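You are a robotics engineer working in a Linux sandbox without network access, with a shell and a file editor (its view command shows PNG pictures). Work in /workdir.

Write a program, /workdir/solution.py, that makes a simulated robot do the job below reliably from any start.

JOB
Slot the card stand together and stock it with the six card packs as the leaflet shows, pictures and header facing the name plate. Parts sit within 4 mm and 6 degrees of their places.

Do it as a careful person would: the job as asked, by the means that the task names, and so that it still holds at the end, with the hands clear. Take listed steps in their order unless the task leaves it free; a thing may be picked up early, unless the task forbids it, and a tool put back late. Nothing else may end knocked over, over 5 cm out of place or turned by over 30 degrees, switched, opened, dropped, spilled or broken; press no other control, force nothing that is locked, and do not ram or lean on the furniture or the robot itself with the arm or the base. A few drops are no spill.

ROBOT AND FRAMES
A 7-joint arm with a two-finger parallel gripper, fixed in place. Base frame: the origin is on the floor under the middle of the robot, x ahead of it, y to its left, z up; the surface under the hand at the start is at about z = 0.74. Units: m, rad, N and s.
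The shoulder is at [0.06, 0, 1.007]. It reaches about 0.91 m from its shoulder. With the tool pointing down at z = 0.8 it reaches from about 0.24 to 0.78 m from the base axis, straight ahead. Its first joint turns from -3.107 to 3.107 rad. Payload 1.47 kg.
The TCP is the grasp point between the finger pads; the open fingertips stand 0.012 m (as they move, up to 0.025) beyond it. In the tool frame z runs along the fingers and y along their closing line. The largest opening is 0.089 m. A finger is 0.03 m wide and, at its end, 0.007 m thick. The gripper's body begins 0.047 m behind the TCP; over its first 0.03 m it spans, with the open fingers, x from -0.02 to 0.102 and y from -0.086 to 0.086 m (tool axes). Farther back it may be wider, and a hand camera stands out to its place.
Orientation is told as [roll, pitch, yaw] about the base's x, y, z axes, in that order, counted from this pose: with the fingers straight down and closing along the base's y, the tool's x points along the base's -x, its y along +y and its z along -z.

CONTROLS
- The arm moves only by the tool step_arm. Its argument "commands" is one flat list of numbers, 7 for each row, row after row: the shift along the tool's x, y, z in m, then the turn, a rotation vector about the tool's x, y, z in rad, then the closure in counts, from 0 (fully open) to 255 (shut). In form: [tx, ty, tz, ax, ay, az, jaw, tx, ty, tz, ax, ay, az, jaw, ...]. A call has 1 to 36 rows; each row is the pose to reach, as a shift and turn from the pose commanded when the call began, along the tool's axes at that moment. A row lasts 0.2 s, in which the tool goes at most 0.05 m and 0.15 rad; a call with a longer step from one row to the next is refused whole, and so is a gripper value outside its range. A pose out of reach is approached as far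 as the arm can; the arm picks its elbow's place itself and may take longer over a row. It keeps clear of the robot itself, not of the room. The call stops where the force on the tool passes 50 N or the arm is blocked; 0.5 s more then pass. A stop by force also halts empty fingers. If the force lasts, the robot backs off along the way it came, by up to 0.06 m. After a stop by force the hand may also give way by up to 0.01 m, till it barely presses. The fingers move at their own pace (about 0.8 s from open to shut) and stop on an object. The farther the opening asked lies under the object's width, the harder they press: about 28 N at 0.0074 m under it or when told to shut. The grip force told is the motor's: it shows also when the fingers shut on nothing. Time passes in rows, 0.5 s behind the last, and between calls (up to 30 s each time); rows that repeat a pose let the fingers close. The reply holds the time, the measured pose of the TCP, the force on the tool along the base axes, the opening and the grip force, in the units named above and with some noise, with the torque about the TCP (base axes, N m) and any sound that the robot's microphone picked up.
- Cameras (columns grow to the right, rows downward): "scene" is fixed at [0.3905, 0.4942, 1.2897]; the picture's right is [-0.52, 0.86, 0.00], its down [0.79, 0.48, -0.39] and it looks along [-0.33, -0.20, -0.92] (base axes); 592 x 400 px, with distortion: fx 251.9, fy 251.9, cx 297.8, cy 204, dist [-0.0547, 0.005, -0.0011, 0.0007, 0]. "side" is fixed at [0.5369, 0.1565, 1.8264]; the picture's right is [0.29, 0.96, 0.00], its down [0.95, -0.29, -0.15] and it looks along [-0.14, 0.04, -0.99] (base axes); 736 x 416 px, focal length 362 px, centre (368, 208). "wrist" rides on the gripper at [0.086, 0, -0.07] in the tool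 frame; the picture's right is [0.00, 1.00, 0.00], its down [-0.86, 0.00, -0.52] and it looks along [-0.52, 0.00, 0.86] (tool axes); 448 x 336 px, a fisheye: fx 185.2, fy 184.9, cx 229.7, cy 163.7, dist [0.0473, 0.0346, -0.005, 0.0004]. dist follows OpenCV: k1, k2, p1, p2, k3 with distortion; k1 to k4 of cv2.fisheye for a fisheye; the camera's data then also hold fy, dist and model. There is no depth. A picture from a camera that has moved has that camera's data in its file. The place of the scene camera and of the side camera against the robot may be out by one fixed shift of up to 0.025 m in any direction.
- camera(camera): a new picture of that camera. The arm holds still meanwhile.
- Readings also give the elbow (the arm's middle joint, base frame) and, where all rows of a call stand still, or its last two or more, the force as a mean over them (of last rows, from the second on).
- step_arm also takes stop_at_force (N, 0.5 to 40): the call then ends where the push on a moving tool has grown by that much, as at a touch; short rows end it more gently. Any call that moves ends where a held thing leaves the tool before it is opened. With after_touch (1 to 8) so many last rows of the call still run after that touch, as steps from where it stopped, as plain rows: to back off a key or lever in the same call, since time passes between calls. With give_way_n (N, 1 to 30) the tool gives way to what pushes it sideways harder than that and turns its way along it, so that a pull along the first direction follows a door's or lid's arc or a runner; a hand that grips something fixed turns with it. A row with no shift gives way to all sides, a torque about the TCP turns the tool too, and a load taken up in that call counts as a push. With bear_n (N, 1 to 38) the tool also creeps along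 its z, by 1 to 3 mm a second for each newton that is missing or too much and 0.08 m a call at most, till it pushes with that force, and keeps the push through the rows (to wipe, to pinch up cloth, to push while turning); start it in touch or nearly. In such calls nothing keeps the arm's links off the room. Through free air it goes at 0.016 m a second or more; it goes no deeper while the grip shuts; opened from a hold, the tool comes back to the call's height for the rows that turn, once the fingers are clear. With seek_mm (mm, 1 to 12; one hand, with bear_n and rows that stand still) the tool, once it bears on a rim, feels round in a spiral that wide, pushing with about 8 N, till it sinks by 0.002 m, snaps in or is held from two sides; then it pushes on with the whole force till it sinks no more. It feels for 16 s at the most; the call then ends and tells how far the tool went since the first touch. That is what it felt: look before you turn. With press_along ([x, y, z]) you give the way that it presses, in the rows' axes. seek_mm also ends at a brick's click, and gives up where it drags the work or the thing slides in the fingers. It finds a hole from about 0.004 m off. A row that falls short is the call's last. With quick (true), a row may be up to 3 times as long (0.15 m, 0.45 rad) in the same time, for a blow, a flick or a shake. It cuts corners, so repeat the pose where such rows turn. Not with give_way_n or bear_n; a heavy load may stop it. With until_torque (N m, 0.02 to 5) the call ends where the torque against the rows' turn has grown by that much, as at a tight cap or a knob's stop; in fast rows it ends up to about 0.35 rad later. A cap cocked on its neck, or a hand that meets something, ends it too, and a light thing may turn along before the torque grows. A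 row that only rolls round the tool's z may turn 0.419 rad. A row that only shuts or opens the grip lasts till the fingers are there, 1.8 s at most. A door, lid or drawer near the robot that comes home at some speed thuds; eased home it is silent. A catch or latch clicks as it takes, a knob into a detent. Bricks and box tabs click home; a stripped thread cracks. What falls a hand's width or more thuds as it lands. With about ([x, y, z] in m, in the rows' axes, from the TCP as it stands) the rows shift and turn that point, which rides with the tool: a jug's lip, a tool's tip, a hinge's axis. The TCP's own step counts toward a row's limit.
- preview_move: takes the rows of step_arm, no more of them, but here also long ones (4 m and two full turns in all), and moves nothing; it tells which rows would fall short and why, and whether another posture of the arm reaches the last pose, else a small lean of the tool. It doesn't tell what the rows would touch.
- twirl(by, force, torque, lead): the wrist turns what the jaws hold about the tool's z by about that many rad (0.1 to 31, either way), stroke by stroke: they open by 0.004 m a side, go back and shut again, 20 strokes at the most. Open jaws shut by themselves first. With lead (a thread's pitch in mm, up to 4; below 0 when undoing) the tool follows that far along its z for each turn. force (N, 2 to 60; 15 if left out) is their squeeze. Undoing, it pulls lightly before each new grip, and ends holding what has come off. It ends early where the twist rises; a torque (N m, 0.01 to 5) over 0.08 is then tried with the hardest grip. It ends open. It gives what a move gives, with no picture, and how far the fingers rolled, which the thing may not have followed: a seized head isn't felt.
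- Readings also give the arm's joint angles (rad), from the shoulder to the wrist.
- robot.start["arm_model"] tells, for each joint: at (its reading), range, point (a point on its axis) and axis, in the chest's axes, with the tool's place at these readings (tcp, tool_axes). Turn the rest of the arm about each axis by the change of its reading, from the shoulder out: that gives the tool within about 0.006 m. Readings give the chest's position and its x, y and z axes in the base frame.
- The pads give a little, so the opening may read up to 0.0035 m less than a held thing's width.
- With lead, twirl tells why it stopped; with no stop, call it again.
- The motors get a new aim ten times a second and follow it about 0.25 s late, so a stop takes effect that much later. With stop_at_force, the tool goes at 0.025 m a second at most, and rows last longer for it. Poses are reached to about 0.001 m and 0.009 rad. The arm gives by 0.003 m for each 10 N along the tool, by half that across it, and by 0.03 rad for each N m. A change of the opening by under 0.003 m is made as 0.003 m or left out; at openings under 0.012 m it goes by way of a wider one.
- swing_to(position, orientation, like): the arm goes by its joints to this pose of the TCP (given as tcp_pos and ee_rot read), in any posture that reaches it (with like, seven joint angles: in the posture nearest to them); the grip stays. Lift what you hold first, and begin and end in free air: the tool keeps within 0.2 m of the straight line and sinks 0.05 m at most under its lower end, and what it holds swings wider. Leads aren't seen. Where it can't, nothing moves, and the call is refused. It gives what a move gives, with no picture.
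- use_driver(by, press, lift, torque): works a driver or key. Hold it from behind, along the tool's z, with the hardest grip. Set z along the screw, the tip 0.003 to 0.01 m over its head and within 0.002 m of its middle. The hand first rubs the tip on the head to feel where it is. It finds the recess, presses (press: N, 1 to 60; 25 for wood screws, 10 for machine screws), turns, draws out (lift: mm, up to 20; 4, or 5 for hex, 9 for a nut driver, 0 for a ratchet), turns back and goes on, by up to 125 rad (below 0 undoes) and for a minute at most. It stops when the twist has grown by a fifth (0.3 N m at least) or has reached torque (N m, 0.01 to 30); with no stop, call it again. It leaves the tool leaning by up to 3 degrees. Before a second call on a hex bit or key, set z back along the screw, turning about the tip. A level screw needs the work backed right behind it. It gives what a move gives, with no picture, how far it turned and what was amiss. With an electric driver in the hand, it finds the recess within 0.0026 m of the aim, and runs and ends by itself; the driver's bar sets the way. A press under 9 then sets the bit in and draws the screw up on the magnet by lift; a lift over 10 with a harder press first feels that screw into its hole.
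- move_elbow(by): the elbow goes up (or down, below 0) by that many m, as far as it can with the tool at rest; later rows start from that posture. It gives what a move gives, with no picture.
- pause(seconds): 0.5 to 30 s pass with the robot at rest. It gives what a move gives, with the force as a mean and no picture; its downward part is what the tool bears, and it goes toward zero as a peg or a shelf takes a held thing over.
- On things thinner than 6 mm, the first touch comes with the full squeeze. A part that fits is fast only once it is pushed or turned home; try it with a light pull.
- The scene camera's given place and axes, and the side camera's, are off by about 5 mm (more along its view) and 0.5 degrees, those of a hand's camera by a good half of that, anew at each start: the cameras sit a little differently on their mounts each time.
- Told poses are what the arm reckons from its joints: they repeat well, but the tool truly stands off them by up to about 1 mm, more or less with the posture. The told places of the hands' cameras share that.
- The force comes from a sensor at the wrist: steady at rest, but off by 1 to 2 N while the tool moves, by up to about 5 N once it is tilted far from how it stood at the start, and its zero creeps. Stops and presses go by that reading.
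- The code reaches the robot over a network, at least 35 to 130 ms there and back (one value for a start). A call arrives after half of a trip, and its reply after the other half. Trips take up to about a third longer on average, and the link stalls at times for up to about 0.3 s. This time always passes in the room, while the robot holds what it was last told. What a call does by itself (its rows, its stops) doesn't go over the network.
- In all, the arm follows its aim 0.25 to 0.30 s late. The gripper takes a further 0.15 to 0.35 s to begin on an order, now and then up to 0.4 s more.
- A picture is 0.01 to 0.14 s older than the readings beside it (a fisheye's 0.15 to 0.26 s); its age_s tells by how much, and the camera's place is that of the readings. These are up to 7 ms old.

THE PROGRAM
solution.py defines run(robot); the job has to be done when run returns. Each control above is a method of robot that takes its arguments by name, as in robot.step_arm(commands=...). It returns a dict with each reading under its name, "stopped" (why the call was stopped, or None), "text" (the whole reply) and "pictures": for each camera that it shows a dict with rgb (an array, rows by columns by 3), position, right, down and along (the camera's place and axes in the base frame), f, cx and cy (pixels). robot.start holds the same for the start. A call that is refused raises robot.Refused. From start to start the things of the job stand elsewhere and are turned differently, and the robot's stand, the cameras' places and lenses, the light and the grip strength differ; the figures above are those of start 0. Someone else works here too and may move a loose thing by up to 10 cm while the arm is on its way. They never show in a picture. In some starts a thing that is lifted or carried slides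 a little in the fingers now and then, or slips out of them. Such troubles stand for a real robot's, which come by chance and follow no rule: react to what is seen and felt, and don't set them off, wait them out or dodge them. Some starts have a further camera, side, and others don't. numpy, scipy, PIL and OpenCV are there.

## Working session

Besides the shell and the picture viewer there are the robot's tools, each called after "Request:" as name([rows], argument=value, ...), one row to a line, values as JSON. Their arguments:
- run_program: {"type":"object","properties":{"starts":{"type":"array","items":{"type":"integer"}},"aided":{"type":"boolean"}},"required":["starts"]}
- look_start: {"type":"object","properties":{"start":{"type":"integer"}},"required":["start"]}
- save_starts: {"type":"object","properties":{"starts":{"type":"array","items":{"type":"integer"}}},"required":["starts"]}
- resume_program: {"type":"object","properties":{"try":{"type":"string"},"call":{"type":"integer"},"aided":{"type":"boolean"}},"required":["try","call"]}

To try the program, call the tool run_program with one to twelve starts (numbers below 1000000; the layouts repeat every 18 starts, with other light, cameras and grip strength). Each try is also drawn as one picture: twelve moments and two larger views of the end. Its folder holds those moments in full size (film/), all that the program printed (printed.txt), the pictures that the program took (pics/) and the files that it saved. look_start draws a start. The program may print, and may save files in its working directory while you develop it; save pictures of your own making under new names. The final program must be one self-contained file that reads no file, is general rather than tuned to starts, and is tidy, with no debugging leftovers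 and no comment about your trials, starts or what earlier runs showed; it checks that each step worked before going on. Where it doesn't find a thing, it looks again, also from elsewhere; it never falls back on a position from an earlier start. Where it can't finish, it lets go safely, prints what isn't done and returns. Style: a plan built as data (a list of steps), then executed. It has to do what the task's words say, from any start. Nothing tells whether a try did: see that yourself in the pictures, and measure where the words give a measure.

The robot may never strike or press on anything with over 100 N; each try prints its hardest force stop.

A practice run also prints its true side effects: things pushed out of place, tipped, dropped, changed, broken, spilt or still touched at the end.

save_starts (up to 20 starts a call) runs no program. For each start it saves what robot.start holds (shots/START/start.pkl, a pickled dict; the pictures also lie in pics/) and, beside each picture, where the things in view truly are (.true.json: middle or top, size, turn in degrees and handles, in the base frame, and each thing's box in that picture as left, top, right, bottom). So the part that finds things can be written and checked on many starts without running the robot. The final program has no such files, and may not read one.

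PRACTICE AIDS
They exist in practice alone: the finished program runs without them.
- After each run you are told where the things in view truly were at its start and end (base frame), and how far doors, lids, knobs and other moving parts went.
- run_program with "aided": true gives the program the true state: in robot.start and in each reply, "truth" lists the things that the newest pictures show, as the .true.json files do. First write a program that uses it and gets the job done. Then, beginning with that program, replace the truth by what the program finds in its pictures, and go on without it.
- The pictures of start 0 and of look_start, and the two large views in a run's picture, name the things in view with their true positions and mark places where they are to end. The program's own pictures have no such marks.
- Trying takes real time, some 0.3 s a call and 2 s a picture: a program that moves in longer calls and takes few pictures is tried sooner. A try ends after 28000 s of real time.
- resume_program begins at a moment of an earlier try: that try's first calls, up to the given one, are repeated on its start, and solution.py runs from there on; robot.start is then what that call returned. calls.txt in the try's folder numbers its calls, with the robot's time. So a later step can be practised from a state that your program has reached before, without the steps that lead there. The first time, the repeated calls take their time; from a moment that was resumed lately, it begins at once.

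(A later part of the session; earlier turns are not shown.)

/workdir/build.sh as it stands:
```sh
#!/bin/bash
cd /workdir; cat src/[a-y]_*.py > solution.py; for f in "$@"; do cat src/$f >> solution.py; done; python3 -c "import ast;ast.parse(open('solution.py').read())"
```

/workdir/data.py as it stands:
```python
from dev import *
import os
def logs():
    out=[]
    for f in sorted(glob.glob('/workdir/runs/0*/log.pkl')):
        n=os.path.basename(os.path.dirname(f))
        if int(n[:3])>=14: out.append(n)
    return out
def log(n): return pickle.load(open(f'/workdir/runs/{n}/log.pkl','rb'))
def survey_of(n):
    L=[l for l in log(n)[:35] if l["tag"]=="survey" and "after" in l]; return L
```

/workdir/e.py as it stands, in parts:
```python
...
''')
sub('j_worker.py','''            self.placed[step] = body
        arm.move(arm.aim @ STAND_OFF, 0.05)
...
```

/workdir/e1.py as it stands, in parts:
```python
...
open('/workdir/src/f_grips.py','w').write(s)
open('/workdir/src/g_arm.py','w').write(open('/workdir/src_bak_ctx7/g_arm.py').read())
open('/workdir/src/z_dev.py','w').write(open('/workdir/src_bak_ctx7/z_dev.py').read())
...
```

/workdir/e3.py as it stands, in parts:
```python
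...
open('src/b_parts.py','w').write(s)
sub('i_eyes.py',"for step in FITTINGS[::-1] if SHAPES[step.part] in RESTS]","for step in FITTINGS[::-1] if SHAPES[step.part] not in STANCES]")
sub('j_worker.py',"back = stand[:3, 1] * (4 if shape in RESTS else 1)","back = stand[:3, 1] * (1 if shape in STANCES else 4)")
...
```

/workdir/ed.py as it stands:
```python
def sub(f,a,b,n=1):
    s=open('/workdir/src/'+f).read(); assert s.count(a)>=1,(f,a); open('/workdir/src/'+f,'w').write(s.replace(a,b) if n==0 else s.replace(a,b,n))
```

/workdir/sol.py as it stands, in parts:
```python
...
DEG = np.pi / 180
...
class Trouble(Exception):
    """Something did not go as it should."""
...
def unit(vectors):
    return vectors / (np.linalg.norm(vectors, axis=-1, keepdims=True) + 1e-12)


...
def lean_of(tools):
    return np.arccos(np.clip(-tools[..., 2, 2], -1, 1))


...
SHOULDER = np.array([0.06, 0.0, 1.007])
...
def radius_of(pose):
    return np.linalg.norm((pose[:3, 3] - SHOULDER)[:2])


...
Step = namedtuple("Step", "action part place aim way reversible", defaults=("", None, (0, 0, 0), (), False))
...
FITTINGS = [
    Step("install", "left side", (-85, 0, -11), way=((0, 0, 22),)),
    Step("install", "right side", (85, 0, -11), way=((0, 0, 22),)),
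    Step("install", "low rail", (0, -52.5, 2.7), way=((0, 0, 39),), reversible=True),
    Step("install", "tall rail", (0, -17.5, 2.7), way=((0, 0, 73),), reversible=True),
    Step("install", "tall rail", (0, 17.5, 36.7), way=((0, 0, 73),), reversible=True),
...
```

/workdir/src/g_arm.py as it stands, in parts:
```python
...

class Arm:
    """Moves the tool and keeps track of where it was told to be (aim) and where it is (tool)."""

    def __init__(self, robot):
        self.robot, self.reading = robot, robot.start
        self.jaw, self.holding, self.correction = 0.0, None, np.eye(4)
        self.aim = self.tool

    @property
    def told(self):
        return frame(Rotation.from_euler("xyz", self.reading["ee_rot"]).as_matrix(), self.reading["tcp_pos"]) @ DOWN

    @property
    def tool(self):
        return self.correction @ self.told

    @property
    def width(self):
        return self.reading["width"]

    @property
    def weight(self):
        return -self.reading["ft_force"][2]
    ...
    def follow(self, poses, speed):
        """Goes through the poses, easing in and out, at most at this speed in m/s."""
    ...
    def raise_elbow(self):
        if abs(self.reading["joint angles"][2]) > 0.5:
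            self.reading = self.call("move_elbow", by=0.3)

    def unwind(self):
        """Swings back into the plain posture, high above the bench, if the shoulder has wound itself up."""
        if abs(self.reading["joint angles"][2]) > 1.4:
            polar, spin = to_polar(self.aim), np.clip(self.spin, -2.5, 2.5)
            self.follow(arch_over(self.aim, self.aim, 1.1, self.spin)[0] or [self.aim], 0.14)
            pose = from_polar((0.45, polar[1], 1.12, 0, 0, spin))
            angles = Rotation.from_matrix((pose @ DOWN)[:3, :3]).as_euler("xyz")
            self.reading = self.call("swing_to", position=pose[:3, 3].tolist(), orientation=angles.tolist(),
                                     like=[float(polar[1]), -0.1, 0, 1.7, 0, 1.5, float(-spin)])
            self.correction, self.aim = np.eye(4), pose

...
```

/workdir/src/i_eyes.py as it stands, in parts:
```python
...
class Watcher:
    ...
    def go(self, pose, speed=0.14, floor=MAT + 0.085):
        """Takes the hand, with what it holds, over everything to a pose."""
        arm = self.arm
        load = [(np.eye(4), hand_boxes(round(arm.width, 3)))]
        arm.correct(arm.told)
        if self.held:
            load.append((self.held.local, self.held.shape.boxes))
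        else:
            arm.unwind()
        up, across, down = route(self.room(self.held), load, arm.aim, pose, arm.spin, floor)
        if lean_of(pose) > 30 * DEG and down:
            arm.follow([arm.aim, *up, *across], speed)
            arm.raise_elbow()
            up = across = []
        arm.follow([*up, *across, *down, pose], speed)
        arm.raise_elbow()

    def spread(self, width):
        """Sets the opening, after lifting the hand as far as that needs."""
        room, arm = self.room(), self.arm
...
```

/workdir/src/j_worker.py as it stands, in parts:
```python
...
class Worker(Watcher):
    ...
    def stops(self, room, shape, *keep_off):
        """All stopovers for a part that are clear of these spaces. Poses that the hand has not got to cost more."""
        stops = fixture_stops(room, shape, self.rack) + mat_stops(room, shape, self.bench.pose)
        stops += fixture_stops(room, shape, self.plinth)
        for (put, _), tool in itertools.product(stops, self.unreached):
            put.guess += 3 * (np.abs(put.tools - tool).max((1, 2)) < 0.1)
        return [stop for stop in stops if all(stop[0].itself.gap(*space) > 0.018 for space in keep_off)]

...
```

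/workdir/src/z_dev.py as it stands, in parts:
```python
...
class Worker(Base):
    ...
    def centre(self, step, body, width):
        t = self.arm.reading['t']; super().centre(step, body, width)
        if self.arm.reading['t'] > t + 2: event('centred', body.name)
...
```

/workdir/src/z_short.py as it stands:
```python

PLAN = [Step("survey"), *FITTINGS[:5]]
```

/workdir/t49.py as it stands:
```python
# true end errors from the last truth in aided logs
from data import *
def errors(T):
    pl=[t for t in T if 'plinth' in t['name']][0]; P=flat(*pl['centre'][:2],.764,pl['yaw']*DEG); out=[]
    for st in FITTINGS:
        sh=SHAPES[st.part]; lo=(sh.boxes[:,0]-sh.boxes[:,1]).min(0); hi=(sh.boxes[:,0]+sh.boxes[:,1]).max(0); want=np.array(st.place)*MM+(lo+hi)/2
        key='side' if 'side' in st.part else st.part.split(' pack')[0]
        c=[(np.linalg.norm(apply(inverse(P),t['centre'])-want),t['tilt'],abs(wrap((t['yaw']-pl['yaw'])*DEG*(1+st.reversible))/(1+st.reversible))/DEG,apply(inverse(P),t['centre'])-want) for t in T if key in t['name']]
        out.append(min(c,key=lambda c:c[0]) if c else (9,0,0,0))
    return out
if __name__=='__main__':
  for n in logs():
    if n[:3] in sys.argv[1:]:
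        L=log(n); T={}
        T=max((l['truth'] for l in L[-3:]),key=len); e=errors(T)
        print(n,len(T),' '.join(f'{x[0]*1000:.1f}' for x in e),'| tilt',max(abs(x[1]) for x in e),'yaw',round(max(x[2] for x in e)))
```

```bash
cd /workdir && cat > t100.py <<'E'
from data import *
def rb(T):
    s=(T[:3,3]-SHOULDER)*(1,1,0); return np.linalg.norm(s)-.35*unit(s)@T[:3,2]
R=[]
for n in logs():
    if int(n[:3])<24: continue
    for i,l in enumerate(log(n)):
        if 'hand' not in l or l['tag'] in('survey','take_stock'): continue
        T=l['hand']
        if lean_of(T)>35*DEG and rb(T)<.45: R.append((round(rb(T),3),round(lean_of(T)/DEG),n,i,l['tag'],l.get('name'),np.round(l['q'],1).tolist(),round(radius_of(T),2)))
for r in sorted(R)[:45]: print(*r)
E
timeout 550 python3 t100.py
```

```text
0.142 64 051_start123 47 put low rail [0.6, -0.0, 0.5, 2.7, -2.7, 0.7, 3.0] 0.45
0.172 64 057_start60 57 put tall rail [0.4, 0.1, 0.7, 2.6, -2.6, 0.7, 2.8] 0.47
0.181 64 051_start123 46 measure_load low rail [0.6, 0.1, 0.5, 2.6, -2.7, 0.7, 2.9] 0.49
0.203 62 025_start63 88 put rose pack [1.1, 0.6, -0.3, 2.6, -0.1, -1.1, 0.2] 0.51
0.209 64 057_start60 56 measure_load tall rail [0.4, 0.2, 0.7, 2.5, -2.6, 0.7, 2.8] 0.51
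0.24 56 049_start123 23 put right side [1.0, 0.1, 0.2, 2.4, -2.3, 0.4, 2.5] 0.52
0.246 62 025_start63 87 measure_load rose pack [1.1, 0.6, -0.3, 2.5, -0.1, -1.0, 0.2] 0.55
0.255 56 029_start70 118 put strawberry pack [-0.1, 0.7, -0.4, 2.5, -0.1, -0.9, 0.3] 0.54
0.262 63 029_start73 47 take shelf [1.3, 0.3, 0.4, 2.5, -1.6, 1.2, 0.8] 0.44
0.262 64 029_start73 46 take shelf [1.4, 0.2, 0.5, 2.5, -1.4, 1.2, 0.8] 0.41
0.27 64 024_start43 31 put low rail [0.7, 0.2, 0.3, 2.3, -2.6, 0.5, 2.7] 0.58
0.274 56 049_start123 22 measure_load right side [1.0, 0.2, 0.1, 2.3, -2.4, 0.4, 2.6] 0.55
0.29 55 029_start70 117 measure_load strawberry pack [-0.1, 0.7, -0.4, 2.4, -0.1, -0.8, 0.3] 0.58
0.311 64 024_start43 30 measure_load low rail [0.8, 0.3, 0.2, 2.1, -2.6, 0.4, 2.6] 0.62
0.333 60 029_start73 48 measure_load shelf [1.5, 0.4, 0.4, 2.3, -1.4, 1.2, 2.6] 0.46
0.335 44 025_start65 63 take shelf [0.4, -0.0, 0.6, 2.4, -1.0, 0.9, 2.6] 0.44
0.335 44 025_start65 64 take shelf [0.3, 0.1, 0.5, 2.4, -1.2, 0.9, 2.7] 0.45
0.338 58 058_start55 36 put tall rail [2.1, 0.3, -0.3, 2.2, -1.7, 0.7, 2.4] 0.56
0.34 56 049_start123 117 measure_load right side [0.1, 0.2, 0.3, 2.3, 1.2, 1.0, -2.3] 0.47
0.341 56 049_start123 118 put right side [0.1, 0.2, 0.3, 2.3, 1.2, 1.1, -2.3] 0.46
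0.341 60 029_start73 49 put shelf [1.5, 0.5, 0.5, 2.3, -1.4, 1.3, 2.7] 0.45
0.342 56 049_start123 116 measure_load right side [0.1, 0.2, 0.3, 2.3, 1.2, 1.0, -2.4] 0.47
0.344 56 049_start123 115 measure_load right side [0.1, 0.2, 0.3, 2.3, 1.2, 1.0, -2.3] 0.47
0.351 44 048_start122 80 take sunflower pack [-0.1, -0.0, 0.1, 2.3, 1.1, 0.7, -1.8] 0.52
0.358 57 058_start55 35 measure_load tall rail [2.0, 0.4, -0.3, 2.1, -1.7, 0.6, 2.4] 0.58
0.362 56 058_start55 34 measure_load tall rail [2.1, 0.4, -0.4, 2.1, -1.6, 0.6, 2.3] 0.58
0.363 45 048_start122 81 take sunflower pack [-0.1, 0.1, 0.2, 2.2, 1.2, 0.6, -1.9] 0.54
0.364 55 058_start55 33 measure_load tall rail [2.1, 0.4, -0.4, 2.1, -1.6, 0.6, 2.3] 0.58
0.366 55 058_start55 32 measure_load tall rail [2.2, 0.4, -0.5, 2.1, -1.6, 0.5, 2.3] 0.58
0.375 53 054_start62 92 take strawberry pack [-0.4, 0.8, 0.2, 2.1, 0.2, -0.6, -0.2] 0.65
0.376 53 054_start98 78 take strawberry pack [-0.6, 0.8, 0.4, 2.1, 0.3, -0.6, -0.4] 0.66
0.381 52 024_start44 74 take strawberry pack [-0.4, 0.8, 0.3, 2.1, 0.2, -0.6, -0.2] 0.66
0.382 52 030_start80 87 take strawberry pack [-0.6, 0.8, 0.5, 2.1, 0.3, -0.6, -0.5] 0.66
0.389 60 058_start55 37 take tall rail [3.1, -1.1, -1.8, 2.2, 0.1, 0.3, -1.6] 0.55
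0.395 60 049_start123 127 take right side [1.6, 0.4, -0.2, 2.0, -1.6, 0.7, 2.3] 0.61
0.396 65 025_start63 91 measure_load rose pack [1.4, 0.5, -0.2, 2.1, -1.4, 1.1, 2.5] 0.54
0.397 65 025_start63 92 put rose pack [1.5, 0.6, -0.1, 2.1, -1.3, 1.1, 2.6] 0.52
0.399 36 054_start61 96 put strawberry pack [0.7, 0.5, -0.6, 2.2, -0.2, -0.1, 0.7] 0.59
0.4 60 025_start63 82 measure_load rose pack [1.0, 0.5, 0.2, 2.1, -1.5, 1.1, 2.5] 0.55
0.4 60 025_start63 83 put rose pack [1.1, 0.5, 0.2, 2.1, -1.4, 1.2, 2.5] 0.53
0.41 53 054_start62 93 take strawberry pack [-0.4, 0.9, 0.2, 1.9, 0.2, -0.6, -0.3] 0.69
0.41 55 052_start96 17 take left side [0.8, 0.3, 0.7, 2.2, -0.9, 1.5, 1.1] 0.37
0.413 52 054_start98 79 take strawberry pack [-0.5, 0.9, 0.4, 1.9, 0.3, -0.6, -0.5] 0.69
0.414 52 024_start44 75 take strawberry pack [-0.4, 0.9, 0.2, 1.9, 0.2, -0.6, -0.3] 0.69
0.415 52 030_start80 88 take strawberry pack [-0.5, 0.9, 0.4, 1.9, 0.3, -0.6, -0.5] 0.69
```

```bash
cd /workdir && python3 - <<'E'
from ed import sub
sub('j_worker.py','put.guess += 3 * (np.abs','put.guess += 6 * (np.abs')
E
python3 mkresume.py 058_start55 36; ./build.sh z_dev.py z_resume.py z_short.py; awk '$2>965 && $2<980' runs/058_start55/calls.txt | tr '\n' ';'
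```

```text
['421 971.7 s camera\n']
417 966.0 s step_arm;418 968.5 s step_arm;419 969.9 s step_arm;420 971.6 s step_arm;421 971.7 s camera;422 973.6 s step_arm;423 978.7 s step_arm;
```

Request:
resume_program(try="058_start55", call=421, aided=true)

```text
start 55: the program ran to its end; ended at 1121 s after 77 calls; force stops 0; side effects: none; picture: runs/059_start55/film.png
truly, at the start (base frame, m): stand plinth middle [0.249, 0.343, 0.755], turned -141.0 degrees; stepped side middle [0.088, 0.597, 0.824], turned -131.0 degrees; stepped side middle [0.129, 0.644, 0.824], turned -131.0 degrees; low rail middle [-0.002, 0.494, 0.771], turned -41.0 degrees; tall rail middle [0.027, 0.528, 0.788], turned -41.0 degrees; tall rail middle [0.057, 0.562, 0.788], turned -41.0 degrees; header panel middle [0.162, 0.682, 0.814], turned -41.0 degrees; divided shelf middle [0.514, 0.302, 0.772], turned -38.0 degrees; strawberry card pack middle [0.371, 0.253, 0.784], turned -38.0 degrees; strawberry card pack middle [0.448, 0.076, 0.784], turned 82.0 degrees; divided shelf middle [0.588, 0.32, 0.772], turned -46.0 degrees; sunflower card pack middle [0.474, 0.241, 0.784], turned -125.0 degrees; sunflower card pack middle [0.34, 0.178, 0.784], turned -13.0 degrees; divided shelf middle [0.349, 0.566, 0.772], turned -40.0 degrees; rose card pack middle [0.536, 0.172, 0.784], turned 120.0 degrees; rose card pack middle [0.612, 0.392, 0.784], turned 148.0 degrees
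truly, at the end (base frame, m): stand plinth middle [0.258, 0.343, 0.755], turned -138.0 degrees; stepped side middle [0.318, 0.397, 0.825], turned -138.0 degrees; stepped side middle [0.198, 0.289, 0.825], turned -138.0 degrees; low rail middle [0.223, 0.382, 0.786], turned 42.0 degrees; tall rail middle [0.246, 0.356, 0.803], turned 42.0 degrees; tall rail middle [0.269, 0.33, 0.837], turned 42.0 degrees; header panel middle [0.164, 0.684, 0.814], turned -41.0 degrees; divided shelf middle [0.514, 0.302, 0.772], turned -38.0 degrees; strawberry card pack middle [0.371, 0.253, 0.784], turned -38.0 degrees; strawberry card pack middle [0.448, 0.076, 0.784], turned 82.0 degrees; divided shelf middle [0.588, 0.32, 0.772], turned -46.0 degrees; sunflower card pack middle [0.474, 0.241, 0.784], turned -125.0 degrees; sunflower card pack middle [0.34, 0.177, 0.784], turned -11.0 degrees; divided shelf middle [0.349, 0.566, 0.772], turned -40.0 degrees; rose card pack middle [0.536, 0.172, 0.784], turned 120.0 degrees; rose card pack middle [0.612, 0.392, 0.784], turned 148.0 degrees
Not in place: header, shelf, shelf, shelf, rose pack, rose pack, sunflower pack, sunflower pack, strawberry pack, strawberry pack
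t987 #1 TROUBLE the fingers met something on their way to the tall rail tall rail z0.857; lose tall rail; review tall rail redo [] | worst 1.2
```

```bash
cd /workdir; cat > t101.py <<'E'
from data import *
N=0
for n in logs():
    if int(n[:3])<24: continue
    for i,l in enumerate(log(n)):
        if 'hand' not in l or l['tag'] in('survey','take_stock'): continue
        T=l['hand']; N+=1
        if abs(l['q'][2])>1.1: print(n,i,l['tag'],l.get('name'),np.round(l['q'],1).tolist(),round(lean_of(T)/DEG),round(radius_of(T),2))
print(N)
E
timeout 550 python3 t101.py
```

```text
024_start52 43 measure_load shelf [-1.6, -0.1, 1.5, 2.2, 0.1, 0.9, 3.1] 0 0.45
024_start52 44 put shelf [-1.7, -0.4, 1.6, 2.2, 0.4, 1.0, 2.8] 0 0.45
024_start52 49 put shelf [-1.5, -0.3, 1.4, 2.3, 0.4, 0.9, 2.8] 1 0.43
024_start52 70 put sunflower pack [1.7, -0.3, -1.5, 2.1, -0.4, 1.0, -2.8] 1 0.46
024_start52 82 put strawberry pack [1.6, -0.8, -1.4, 2.3, -0.8, 1.2, -2.4] 1 0.42
025_start59 20 take low rail [-0.3, -0.2, 1.7, 2.4, 0.2, 0.8, 1.9] 1 0.42
025_start59 21 take low rail [-0.6, -0.3, 2.0, 2.4, 0.4, 0.7, 1.8] 0 0.42
025_start65 20 take low rail [-0.3, -0.1, 1.2, 2.6, 0.1, 0.6, 1.6] 1 0.37
029_start70 52 measure_load shelf [-1.5, -0.0, 1.4, 2.2, 0.1, 0.9, 3.1] 0 0.45
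029_start70 53 put shelf [-1.7, -0.4, 1.6, 2.2, 0.4, 1.0, 2.8] 1 0.45
029_start70 76 put shelf [-1.3, -0.2, 1.3, 2.4, 0.3, 0.9, 2.9] 1 0.42
029_start70 88 measure_load rose pack [1.9, -0.8, -1.4, 1.9, -0.8, 1.5, -2.5] 1 0.5
029_start70 89 put rose pack [1.9, -0.8, -1.5, 1.9, -0.8, 1.4, -2.5] 1 0.49
029_start70 99 put sunflower pack [1.7, -0.3, -1.5, 2.2, -0.4, 1.0, -2.8] 1 0.46
029_start70 113 put strawberry pack [1.6, -0.6, -1.4, 2.3, -0.7, 1.1, -2.5] 1 0.42
029_start77 61 take sunflower pack [-0.9, -0.1, 1.1, 2.4, 0.1, 0.8, 2.6] 0 0.42
029_start77 62 take sunflower pack [-0.9, 0.1, 1.2, 2.4, -0.2, 0.7, 2.8] 0 0.42
040_start82 61 measure_load rose pack [-0.5, 0.1, 1.1, 1.9, -0.1, 1.2, -1.8] 0 0.49
040_start82 62 measure_load rose pack [-0.5, 0.2, 1.2, 1.9, -0.2, 1.2, -1.8] 0 0.5
040_start82 63 put rose pack [-0.5, 0.2, 1.1, 1.9, -0.2, 1.1, -1.8] 1 0.49
040_start82 71 measure_load sunflower pack [-0.4, 0.1, 1.1, 2.0, -0.1, 1.1, -1.7] 0 0.48
040_start82 72 measure_load sunflower pack [-0.4, 0.1, 1.1, 2.0, -0.2, 1.1, -1.7] 0 0.49
041_start88 48 put shelf [-1.5, -0.3, 1.4, 2.3, 0.4, 0.9, 2.8] 4 0.45
041_start88 54 measure_load shelf [-1.2, -0.1, 1.1, 2.4, 0.1, 0.8, 3.0] 0 0.42
041_start88 56 measure_load shelf [-1.2, -0.1, 1.1, 2.4, 0.1, 0.8, 3.0] 0 0.42
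041_start88 58 measure_load shelf [-1.1, -0.1, 1.1, 2.3, 0.1, 0.8, 3.0] 0 0.42
041_start88 59 measure_load shelf [-1.2, -0.2, 1.1, 2.3, 0.2, 0.9, 2.9] 0 0.43
041_start88 60 measure_load shelf [-1.2, -0.1, 1.2, 2.3, 0.1, 0.8, 3.0] 1 0.42
041_start88 61 measure_load shelf [-1.2, -0.2, 1.1, 2.3, 0.2, 0.9, 2.9] 1 0.43
041_start88 62 measure_load shelf [-1.2, -0.1, 1.2, 2.4, 0.2, 0.8, 3.0] 1 0.42
041_start88 63 put shelf [-1.5, -0.3, 1.5, 2.3, 0.4, 0.9, 2.8] 1 0.43
041_start88 75 measure_load rose pack [1.9, -0.8, -1.5, 1.9, -0.8, 1.4, -2.5] 0 0.5
041_start88 76 put rose pack [1.9, -0.8, -1.5, 1.9, -0.8, 1.4, -2.5] 1 0.5
041_start88 91 put sunflower pack [1.7, -0.3, -1.6, 2.1, -0.4, 1.0, -2.8] 1 0.46
054_start98 94 measure_load strawberry pack [2.4, 0.1, -2.0, 2.3, -0.0, 0.7, 0.7] 15 0.48
054_start98 95 measure_load strawberry pack [2.4, 0.2, -2.0, 2.3, 0.0, 0.7, 0.6] 14 0.47
054_start98 96 put strawberry pack [2.4, 0.2, -2.0, 2.4, 0.1, 0.6, 0.6] 14 0.46
056_start136 79 measure_load sunflower pack [-0.6, 0.2, 1.3, 2.0, -0.2, 1.1, -1.6] 0 0.48
056_start136 80 measure_load sunflower pack [-0.6, 0.2, 1.2, 2.0, -0.3, 1.1, -1.6] 1 0.49
056_start136 81 centre sunflower pack [-0.4, 0.4, 1.1, 2.1, -0.4, 1.0, -1.6] 0 0.49
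056_start136 82 put sunflower pack [-0.5, 0.3, 1.2, 2.0, -0.3, 1.0, -1.6] 0 0.49
058_start55 37 take tall rail [3.1, -1.1, -1.8, 2.2, 0.1, 0.3, -1.6] 60 0.55
059_start55 0 take tall rail [3.1, -1.1, -1.8, 2.2, 0.0, 0.3, -1.6] 60 0.55
5172
```

```bash
cd /workdir && python3 - <<'E'
from ed import sub
sub('g_arm.py','''    @property
    def spin(self):''','''    @property
    def winding(self):
        """How far the upper arm is turned from the plain posture."""
        return abs(self.reading["joint angles"][2])

    @property
    def spin(self):''')
sub('g_arm.py','''        if abs(self.reading["joint angles"][2]) > 0.5:''','''        if self.winding > 0.5:''')
sub('g_arm.py','''        if abs(self.reading["joint angles"][2]) > 1.4:''','''        if self.winding > WOUND_UP:''')
sub('g_arm.py','''class Arm:
''','''WOUND_UP = 1.4


class Arm:
''')
sub('i_eyes.py','''        arm.follow([*up, *across, *down, pose], speed)
        arm.raise_elbow()
''','''        arm.follow([*up, *across, *down, pose], speed)
        arm.raise_elbow()
        if lean_of(pose) > 45 * DEG and arm.winding > WOUND_UP and not self.held:
            raise Trouble("the forearm hangs too low")
''')
E
cat > src/z_aim.py <<'E'

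# dev only: packs are aimed off in y, to exercise centre()
_F = [s._replace(aim=(s.aim[0], (2.6, -2.6)[(k + k // 2) % 2], s.aim[2])) if 'pack' in s.part else s for k, s in enumerate(FITTINGS)]
FITTINGS[:] = _F
PLAN = [Step("survey"), Step("gather"), *FITTINGS, Step("inspect")]
E
./build.sh z_dev.py z_aim.py
```

```text
(no output)
```

Request:
run_program(starts=[57,59,63,66], aided=true)

```text
start 57: the program ran to its end; ended at 711 s after 353 calls; force stops 0; side effects: none; picture: runs/060_start57/film.png
truly, at the start (base frame, m): stand plinth middle [0.46, 0.205, 0.755], turned -45.0 degrees; stepped side middle [0.295, 0.393, 0.824], turned -135.0 degrees; stepped side middle [0.338, 0.437, 0.824], turned -135.0 degrees; low rail middle [0.198, 0.297, 0.771], turned -45.0 degrees; tall rail middle [0.23, 0.329, 0.788], turned -45.0 degrees; tall rail middle [0.262, 0.361, 0.788], turned -45.0 degrees; header panel middle [0.375, 0.474, 0.814], turned -45.0 degrees; divided shelf middle [0.693, 0.085, 0.772], turned -45.0 degrees; strawberry card pack middle [0.555, 0.032, 0.784], turned -42.0 degrees; strawberry card pack middle [0.631, 0.012, 0.784], turned -53.0 degrees; divided shelf middle [0.803, 0.147, 0.772], turned -142.0 degrees; sunflower card pack middle [0.783, -0.002, 0.784], turned 73.0 degrees; sunflower card pack middle [0.681, -0.029, 0.784], turned -131.0 degrees; divided shelf middle [0.62, 0.226, 0.772], turned 136.0 degrees; rose card pack middle [0.485, -0.048, 0.784], turned -49.0 degrees; rose card pack middle [0.718, -0.082, 0.784], turned -145.0 degrees
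truly, at the end (base frame, m): stand plinth middle [0.46, 0.205, 0.755], turned -45.0 degrees; stepped side middle [0.403, 0.263, 0.825], turned -45.0 degrees; stepped side middle [0.518, 0.149, 0.825], turned -45.0 degrees; low rail middle [0.423, 0.169, 0.786], turned 135.0 degrees; tall rail middle [0.448, 0.194, 0.803], turned 135.0 degrees; tall rail middle [0.473, 0.218, 0.837], turned 135.0 degrees; header panel middle [0.498, 0.243, 0.897], turned -45.0 degrees; divided shelf middle [0.486, 0.231, 0.864], turned -45.0 degrees; strawberry card pack middle [0.404, 0.212, 0.813], turned -45.0 degrees; strawberry card pack middle [0.465, 0.15, 0.813], turned -45.0 degrees; divided shelf middle [0.436, 0.182, 0.796], turned -45.0 degrees; sunflower card pack middle [0.491, 0.177, 0.847], turned -45.0 degrees; sunflower card pack middle [0.43, 0.237, 0.847], turned -45.0 degrees; divided shelf middle [0.461, 0.207, 0.83], turned -45.0 degrees; rose card pack middle [0.454, 0.261, 0.881], turned -45.0 degrees; rose card pack middle [0.515, 0.2, 0.881], turned -45.0 degrees
The stand is built and stocked.
move shelf aside w29 lean 15>15; centred rose pack; centred rose pack; centred sunflower pack; centred strawberry pack; centred strawberry pack | worst 1.7

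start 59: the program ran to its end; ended at 793 s after 397 calls; force stops 0; side effects: none; picture: runs/060_start59/film.png
truly, at the start (base frame, m): stand plinth middle [0.395, 0.319, 0.755], turned -155.0 degrees; stepped side middle [0.259, 0.5, 0.824], turned -135.0 degrees; stepped side middle [0.303, 0.543, 0.824], turned -135.0 degrees; low rail middle [0.163, 0.403, 0.771], turned -45.0 degrees; tall rail middle [0.194, 0.435, 0.788], turned -45.0 degrees; tall rail middle [0.226, 0.467, 0.788], turned -45.0 degrees; header panel middle [0.339, 0.58, 0.814], turned -45.0 degrees; divided shelf middle [0.63, 0.2, 0.772], turned 146.0 degrees; strawberry card pack middle [0.52, 0.138, 0.784], turned -42.0 degrees; strawberry card pack middle [0.615, -0.035, 0.784], turned 113.0 degrees; divided shelf middle [0.704, 0.237, 0.772], turned -45.0 degrees; sunflower card pack middle [0.789, 0.26, 0.784], turned -92.0 degrees; sunflower card pack middle [0.474, 0.092, 0.784], turned -49.0 degrees; divided shelf middle [0.523, 0.41, 0.772], turned -45.0 degrees; rose card pack middle [0.566, 0.184, 0.784], turned -42.0 degrees; rose card pack middle [0.73, 0.078, 0.784], turned -153.0 degrees
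truly, at the end (base frame, m): stand plinth middle [0.395, 0.319, 0.755], turned -155.0 degrees; stepped side middle [0.469, 0.353, 0.825], turned -155.0 degrees; stepped side middle [0.322, 0.285, 0.825], turned -155.0 degrees; low rail middle [0.373, 0.366, 0.786], turned 25.0 degrees; tall rail middle [0.388, 0.334, 0.803], turned 25.0 degrees; tall rail middle [0.403, 0.302, 0.837], turned 25.0 degrees; header panel middle [0.418, 0.271, 0.897], turned -155.0 degrees; divided shelf middle [0.41, 0.286, 0.864], turned 25.0 degrees; strawberry card pack middle [0.421, 0.37, 0.813], turned -155.0 degrees; strawberry card pack middle [0.342, 0.332, 0.813], turned -155.0 degrees; divided shelf middle [0.396, 0.318, 0.83], turned -155.0 degrees; sunflower card pack middle [0.356, 0.301, 0.847], turned -155.0 degrees; sunflower card pack middle [0.436, 0.337, 0.847], turned -155.0 degrees; divided shelf middle [0.381, 0.35, 0.796], turned 25.0 degrees; rose card pack middle [0.448, 0.305, 0.881], turned -155.0 degrees; rose card pack middle [0.37, 0.269, 0.881], turned -154.0 degrees
The stand is built and stocked.
t197 #29 TROUBLE the part slipped out of the fingers tall rail z0.908; lose tall rail; centred rose pack; t484 #64 TROUBLE the part slipped out of the fingers rose pack z0.995; lose rose pack; centred sunflower pack; centred sunflower pack; centred strawberry pack; t669 #87 TROUBLE the part slipped out of the fingers strawberry pack z1.066; lose strawberry pack; t706 #92 TROUBLE the part slipped out of the fingers strawberry pack z0.942; lose strawberry pack; centred strawberry pack | worst 2.1

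start 63: the program ran to its end; ended at 677 s after 378 calls; force stops 0; side effects: none; picture: runs/060_start63/film.png
truly, at the start (base frame, m): stand plinth middle [0.486, 0.257, 0.755], turned 54.0 degrees; stepped side middle [0.307, 0.453, 0.824], turned -131.0 degrees; stepped side middle [0.348, 0.5, 0.824], turned -131.0 degrees; low rail middle [0.218, 0.35, 0.771], turned -41.0 degrees; tall rail middle [0.248, 0.384, 0.788], turned -41.0 degrees; tall rail middle [0.277, 0.418, 0.788], turned -41.0 degrees; header panel middle [0.382, 0.539, 0.814], turned -41.0 degrees; divided shelf middle [0.727, 0.174, 0.772], turned -41.0 degrees; strawberry card pack middle [0.593, 0.111, 0.784], turned -38.0 degrees; strawberry card pack middle [0.676, 0.002, 0.784], turned 20.0 degrees; divided shelf middle [0.84, 0.242, 0.772], turned 23.0 degrees; sunflower card pack middle [0.723, 0.085, 0.784], turned -38.0 degrees; sunflower card pack middle [0.555, 0.049, 0.784], turned 62.0 degrees; divided shelf middle [0.565, 0.404, 0.772], turned -47.0 degrees; rose card pack middle [0.584, -0.031, 0.784], turned -49.0 degrees; rose card pack middle [0.771, 0.024, 0.784], turned -135.0 degrees
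truly, at the end (base frame, m): stand plinth middle [0.486, 0.257, 0.755], turned 54.0 degrees; stepped side middle [0.438, 0.192, 0.825], turned 54.0 degrees; stepped side middle [0.533, 0.323, 0.825], turned 54.0 degrees; low rail middle [0.527, 0.226, 0.786], turned -126.0 degrees; tall rail middle [0.499, 0.247, 0.803], turned -126.0 degrees; tall rail middle [0.471, 0.268, 0.837], turned -126.0 degrees; header panel middle [0.443, 0.289, 0.897], turned 54.0 degrees; divided shelf middle [0.457, 0.28, 0.864], turned 54.0 degrees; strawberry card pack middle [0.488, 0.202, 0.813], turned 54.0 degrees; strawberry card pack middle [0.54, 0.271, 0.813], turned 54.0 degrees; divided shelf middle [0.485, 0.259, 0.83], turned 54.0 degrees; sunflower card pack middle [0.51, 0.293, 0.847], turned 54.0 degrees; sunflower card pack middle [0.459, 0.223, 0.847], turned 54.0 degrees; divided shelf middle [0.513, 0.238, 0.796], turned -126.0 degrees; rose card pack middle [0.432, 0.243, 0.881], turned 54.0 degrees; rose card pack middle [0.483, 0.312, 0.881], turned 54.0 degrees
The stand is built and stocked.
move shelf aside w29 lean 35>35; review left side redo []; review right side redo []; centred rose pack; centred rose pack; centred sunflower pack; centred sunflower pack; centred strawberry pack; centred strawberry pack | worst 1.7

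start 66: the program ran to its end; ended at 737 s after 380 calls; force stops 0; side effects: none; picture: runs/060_start66/film.png
truly, at the start (base frame, m): stand plinth middle [0.371, 0.22, 0.755], turned 84.0 degrees; stepped side middle [0.231, 0.446, 0.824], turned -135.0 degrees; stepped side middle [0.275, 0.489, 0.824], turned -135.0 degrees; low rail middle [0.134, 0.349, 0.771], turned -45.0 degrees; tall rail middle [0.166, 0.381, 0.788], turned -45.0 degrees; tall rail middle [0.198, 0.413, 0.788], turned -45.0 degrees; header panel middle [0.312, 0.526, 0.814], turned -45.0 degrees; divided shelf middle [0.628, 0.136, 0.772], turned -45.0 degrees; strawberry card pack middle [0.49, 0.083, 0.784], turned -42.0 degrees; strawberry card pack middle [0.534, -0.075, 0.784], turned -149.0 degrees; divided shelf middle [0.717, 0.053, 0.772], turned 47.0 degrees; sunflower card pack middle [0.769, 0.197, 0.784], turned -129.0 degrees; sunflower card pack middle [0.606, 0.06, 0.784], turned -64.0 degrees; divided shelf middle [0.495, 0.355, 0.772], turned -45.0 degrees; rose card pack middle [0.636, 0.215, 0.784], turned 142.0 degrees; rose card pack middle [0.699, 0.137, 0.784], turned -28.0 degrees
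truly, at the end (base frame, m): stand plinth middle [0.372, 0.22, 0.755], turned 84.0 degrees; stepped side middle [0.363, 0.14, 0.825], turned 84.0 degrees; stepped side middle [0.379, 0.301, 0.825], turned 84.0 degrees; low rail middle [0.423, 0.215, 0.786], turned -96.0 degrees; tall rail middle [0.388, 0.218, 0.803], turned 84.0 degrees; tall rail middle [0.354, 0.222, 0.837], turned 84.0 degrees; header panel middle [0.319, 0.225, 0.897], turned 84.0 degrees; divided shelf middle [0.336, 0.224, 0.864], turned 84.0 degrees; strawberry card pack middle [0.402, 0.174, 0.813], turned 84.0 degrees; strawberry card pack middle [0.411, 0.259, 0.813], turned 84.0 degrees; divided shelf middle [0.37, 0.22, 0.83], turned -96.0 degrees; sunflower card pack middle [0.375, 0.263, 0.847], turned 85.0 degrees; sunflower card pack middle [0.366, 0.177, 0.847], turned 84.0 degrees; divided shelf middle [0.405, 0.217, 0.796], turned -96.0 degrees; rose card pack middle [0.332, 0.181, 0.881], turned 84.0 degrees; rose card pack middle [0.34, 0.266, 0.881], turned 85.0 degrees
The stand is built and stocked.
review left side redo []; review right side redo []; review shelf redo []; review shelf redo []; centred rose pack; centred rose pack; centred sunflower pack; centred sunflower pack; centred strawberry pack; centred strawberry pack | worst 1.5
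```

```bash
cd /workdir; cat > t102.py <<'E'
from t49 import *
for n in logs():
    if n[:3] in sys.argv[1:]:
        L=log(n); T=max((l['truth'] for l in L[-3:]),key=len); e=errors(T)
        print(n,' '.join(f'{x[0]*1000:.1f}' for x in e[:9]),'|',' '.join('(%.1f,%.1f)'%tuple(x[3][:2]*1000) for x in e[9:]),'max %.1f'%(1000*max(x[0] for x in e)))
E
python3 t102.py 060; grep -h -A2 " centre " runs/060_start57/detail.txt runs/060_start59/detail.txt | cut -c1-150 | head -60
```

```text
060_start57 0.7 1.6 1.2 1.5 0.9 1.3 1.8 2.3 2.0 | (-1.8,0.4) (0.4,0.4) (-1.8,1.4) (-0.3,2.1) (-2.5,0.4) (0.4,-0.4) max 2.6
060_start59 0.4 1.0 0.7 1.0 1.3 1.0 1.4 1.5 1.2 | (-0.1,0.1) (1.8,-0.3) (-2.8,1.0) (1.0,-0.2) (-3.1,-0.2) (0.5,0.8) max 3.1
060_start63 0.9 0.9 1.5 1.2 1.1 1.3 2.6 2.3 2.1 | (-1.1,0.5) (0.7,-0.2) (-1.4,1.9) (1.2,1.7) (-1.3,1.1) (1.1,-0.5) max 2.6
060_start66 1.1 1.5 1.3 1.4 0.7 1.0 1.3 2.1 2.0 | (-1.0,0.7) (0.4,1.6) (-1.4,1.5) (1.1,1.5) (-0.6,0.4) (0.9,0.3) max 2.1
58 t465 centre rose pack 0.96/166 d[0.1 0.1 0.2 -0.7 0.0 0.1] hand[-0.4 1.0 1.2] tall rail:0.43
  feel False -0.2 0.2 0.1 -0.1 -0.1 0.0 | 0.1 -0.1 -0.6
  feel False -0.5 0.1 -0.6 -0.1 -0.1 0.0 | 0.1 -0.4 0.6
--
64 t518 centre rose pack 0.95/154 d[0.1 -1.6 0.3 -0.7 -0.0 0.3] hand[-0.4 0.4 0.8] tall rail:0.53,header:0.61
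  feel False -0.0 0.6 0.6 -0.0 0.2 -0.0 | 0.3 -0.3 -0.4
  feel False 0.1 0.7 -0.7 -0.0 0.1 -0.0 | -0.1 -0.3 0.8
--
70 t570 centre sunflower pack 0.98/160 d[0.3 -1.0 0.0 -0.2 0.1 -0.3] hand[0.1 0.9 1.4] tall rail:0.41,shelf:0.00
  feel False 0.4 0.5 0.5 -0.0 -0.0 -0.1 | 0.2 -0.1 -0.7
  feel True 0.1 0.5 -0.3 -0.0 -0.0 -0.1 | 0.3 0.0 0.2
--
76 t615 centre sunflower pack 0.98/145 d[-0.1 -1.5 0.1 -0.0 0.0 -0.2] hand[0.2 0.4 1.5] 
77 t617 put sunflower pack 0.98/101 d[-0.1 0.0 -0.1 0.1 -0.0 -0.1] hand[0.1 0.5 1.6] 
move strawberry pack final w76 lean 0>0
--
82 t646 centre strawberry pack 0.87/164 d[0.5 -1.0 0.0 -0.2 0.0 0.1] hand[0.0 0.9 1.5] shelf:0.19
  feel False 0.4 0.1 0.5 0.0 0.1 0.0 | 0.1 -0.4 -0.7
  feel True 0.1 -0.4 -0.7 0.0 0.1 0.0 | 0.2 -0.3 -0.2
--
88 t683 centre strawberry pack 0.85/165 d[0.2 -1.3 0.0 -0.4 0.1 -0.1] hand[0.1 1.1 1.5] strawberry pack:0.69
  feel False 0.2 0.4 0.3 0.1 0.0 -0.0 | 0.1 -0.5 -1.0
  feel False 0.0 0.2 -0.7 0.1 0.0 -0.0 | -0.3 -0.7 0.8
--
59 t446 centre rose pack 0.97/155 d[0.2 0.5 0.2 -0.7 -0.1 0.0] hand[-0.1 -0.1 0.8] 
  feel False 0.2 -0.6 0.6 -0.0 -0.2 -0.1 | 0.0 0.0 0.0
  feel False 0.1 -0.1 -0.5 -0.2 -0.2 -0.1 | 0.3 0.5 1.0
--
71 t544 centre sunflower pack 0.97/163 d[-0.4 0.3 0.1 -0.3 -0.1 -0.0] hand[0.1 -0.2 0.8] tall rail:0.40
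  feel False -0.4 -0.4 0.2 0.0 -0.1 0.0 | 0.3 0.5 0.5
  feel False -0.3 -0.3 -0.6 0.0 -0.1 0.0 | -0.3 0.3 2.8
--
77 t588 centre sunflower pack 0.98/169 d[0.2 -0.5 0.0 -0.1 -0.1 -0.1] hand[-0.2 -0.8 1.3] tall rail:0.23
  feel False -0.3 0.2 0.6 -0.1 0.1 -0.0 | 0.3 0.8 0.4
  feel False -0.1 -0.3 -0.2 -0.1 0.1 0.1 | 0.2 0.6 0.4
--
83 t640 centre strawberry pack 0.98/157 d[-0.5 0.6 -0.0 -0.7 -0.1 0.1] hand[0.3 -0.2 1.0] tall rail:0.35,sunflower pack:0.06
  feel False 0.5 -0.1 0.5 0.0 -0.2 0.1 | 0.2 0.9 0.3
  feel True 0.5 0.1 -0.9 0.0 -0.2 0.1 | 0.5 0.7 2.1
--
99 t762 centre strawberry pack 0.97/153 d[-0.2 -1.3 -0.2 -0.4 -0.1 0.2] hand[0.1 -1.2 1.9] shelf:0.00
  feel False 0.0 0.3 0.3 -0.0 -0.0 -0.2 | 0.2 0.7 0.9
  feel True -0.2 0.1 -1.1 -0.0 -0.1 -0.2 | 0.1 0.9 1.5
```

```bash
cd /workdir && ./build.sh && cp solution.py final_v4.py && cp -r src src_bak_ctx12; awk 'length>120' solution.py | wc -l; grep -n "print(\|open(\|pickle\|truth\|TODO\|debug\|trial\|#" solution.py | cut -c1-170; python3 -m pyflakes solution.py 2>&1 | head; sed -n 1,40p solution.py; wc solution.py
```

```text
0
26:# Pictures that make no sense can also upset the arithmetic.
30:# ---------------------------------------------------------------- poses
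92:# ---------------------------------------------------------------- shapes
175:# ---------------------------------------------------------------- the robot
231:# ---------------------------------------------------------------- the kit (mm)
293:# How a thing may be found on a level face.
298:# How a part may be set down on the mat, best first.
304:# How a panel can stand in a slot of the rack.
310:# The panels as they are packed, in the frame of the rack, whose origin lies on the mat under the first slot.
315:# The bench, in a frame on the middle of the mat: mat, table and the bounds of the working space.
321:# ---------------------------------------------------------------- pictures
540:# ---------------------------------------------------------------- finding things
575:# Each hue is a range of log(red / green) and log(blue / green): its two ends and its width.
589:# The hue of each thing, and the patches on it that have another.
876:    trials = [(0, 0, 0, body.pose)]
891:            trials.append((signs * sound ** 4 * (0.8 if settled(body) is None else 1), sound, len(trials), body.pose))
895:        if way and max(trials)[1] < GOOD_FIT:
898:    if body.shape not in (*FIXTURES, PACK) and max(trials)[1]:
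899:        weigh(hunt.flipped(max(trials)[3][None])[1:], 1)
900:        body.put(max(trials)[3])
903:    poses = np.array([max(trials)[3], max(trials)[3] @ HALF_TURN])
905:    return max(trials)[1]
908:# The ink of each picture in tenths, every ten degrees clockwise from the top on two circles (mm).
909:# The sunflower's heart sits a little above the middle.
949:# ---------------------------------------------------------------- room for the hand
1109:# ---------------------------------------------------------------- grips
1345:# ---------------------------------------------------------------- the arm
1465:# ---------------------------------------------------------------- the plan
1467:# place: in mm from the middle of the plinth's top, with the name plate towards -y.
1468:# aim: how far from that place to steer. way: where the part pauses on its way down, from the aim.
1486:# ---------------------------------------------------------------- keeping track of the bench
1494:# Where the camera goes to survey the bench, and what it looks at, in the bench's frame.
1741:# ---------------------------------------------------------------- handling the parts
1757:    # ------------------------------------------------------------ what to do next
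1860:    # ------------------------------------------------------------ one move
1979:        # A panel is seen edge-on here, which hides any swing that it took from a bump or in an odd grip.
2036:    # ------------------------------------------------------------ the steps
2067:    # ------------------------------------------------------------ when something goes wrong
2119:            print(f"Stopped at: {step.action} {step.part}".strip() + f", because {trouble}.")
2124:    print("Not in place: " + ", ".join(undone) if undone else "The stand is built and stocked.")
python3.13: No module named pyflakes
"""Slots the card stand together and stocks it with the six card packs.

The hand's camera finds every part by fitting its known shape to the pictures. PLAN lists the steps in the leaflet's
order. For each one a Worker picks a grip and a free way, measures the part in the fingers against the stand, lowers it
by feel and checks where it ended. After any trouble it looks again and plans anew from what it sees.
"""
import contextlib
import functools
import itertools
from collections import namedtuple

import cv2
import numpy as np
from scipy.ndimage import distance_transform_edt
from scipy.spatial.transform import Rotation

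MM = 0.001
DEG = np.pi / 180
X, Y, Z = np.eye(3)


class Trouble(Exception):
    """Something did not go as it should."""


# Pictures that make no sense can also upset the arithmetic.
TROUBLES = Trouble, ArithmeticError, LookupError, ValueError


# ---------------------------------------------------------------- poses

def frame(rotation=np.eye(3), position=(0, 0, 0)):
    pose = np.eye(4)
    pose[:3, :3], pose[:3, 3] = rotation, position
    return pose


def shift(x=0.0, y=0.0, z=0.0):
    return frame(position=(x, y, z))

  2124  13597 108590 solution.py
```

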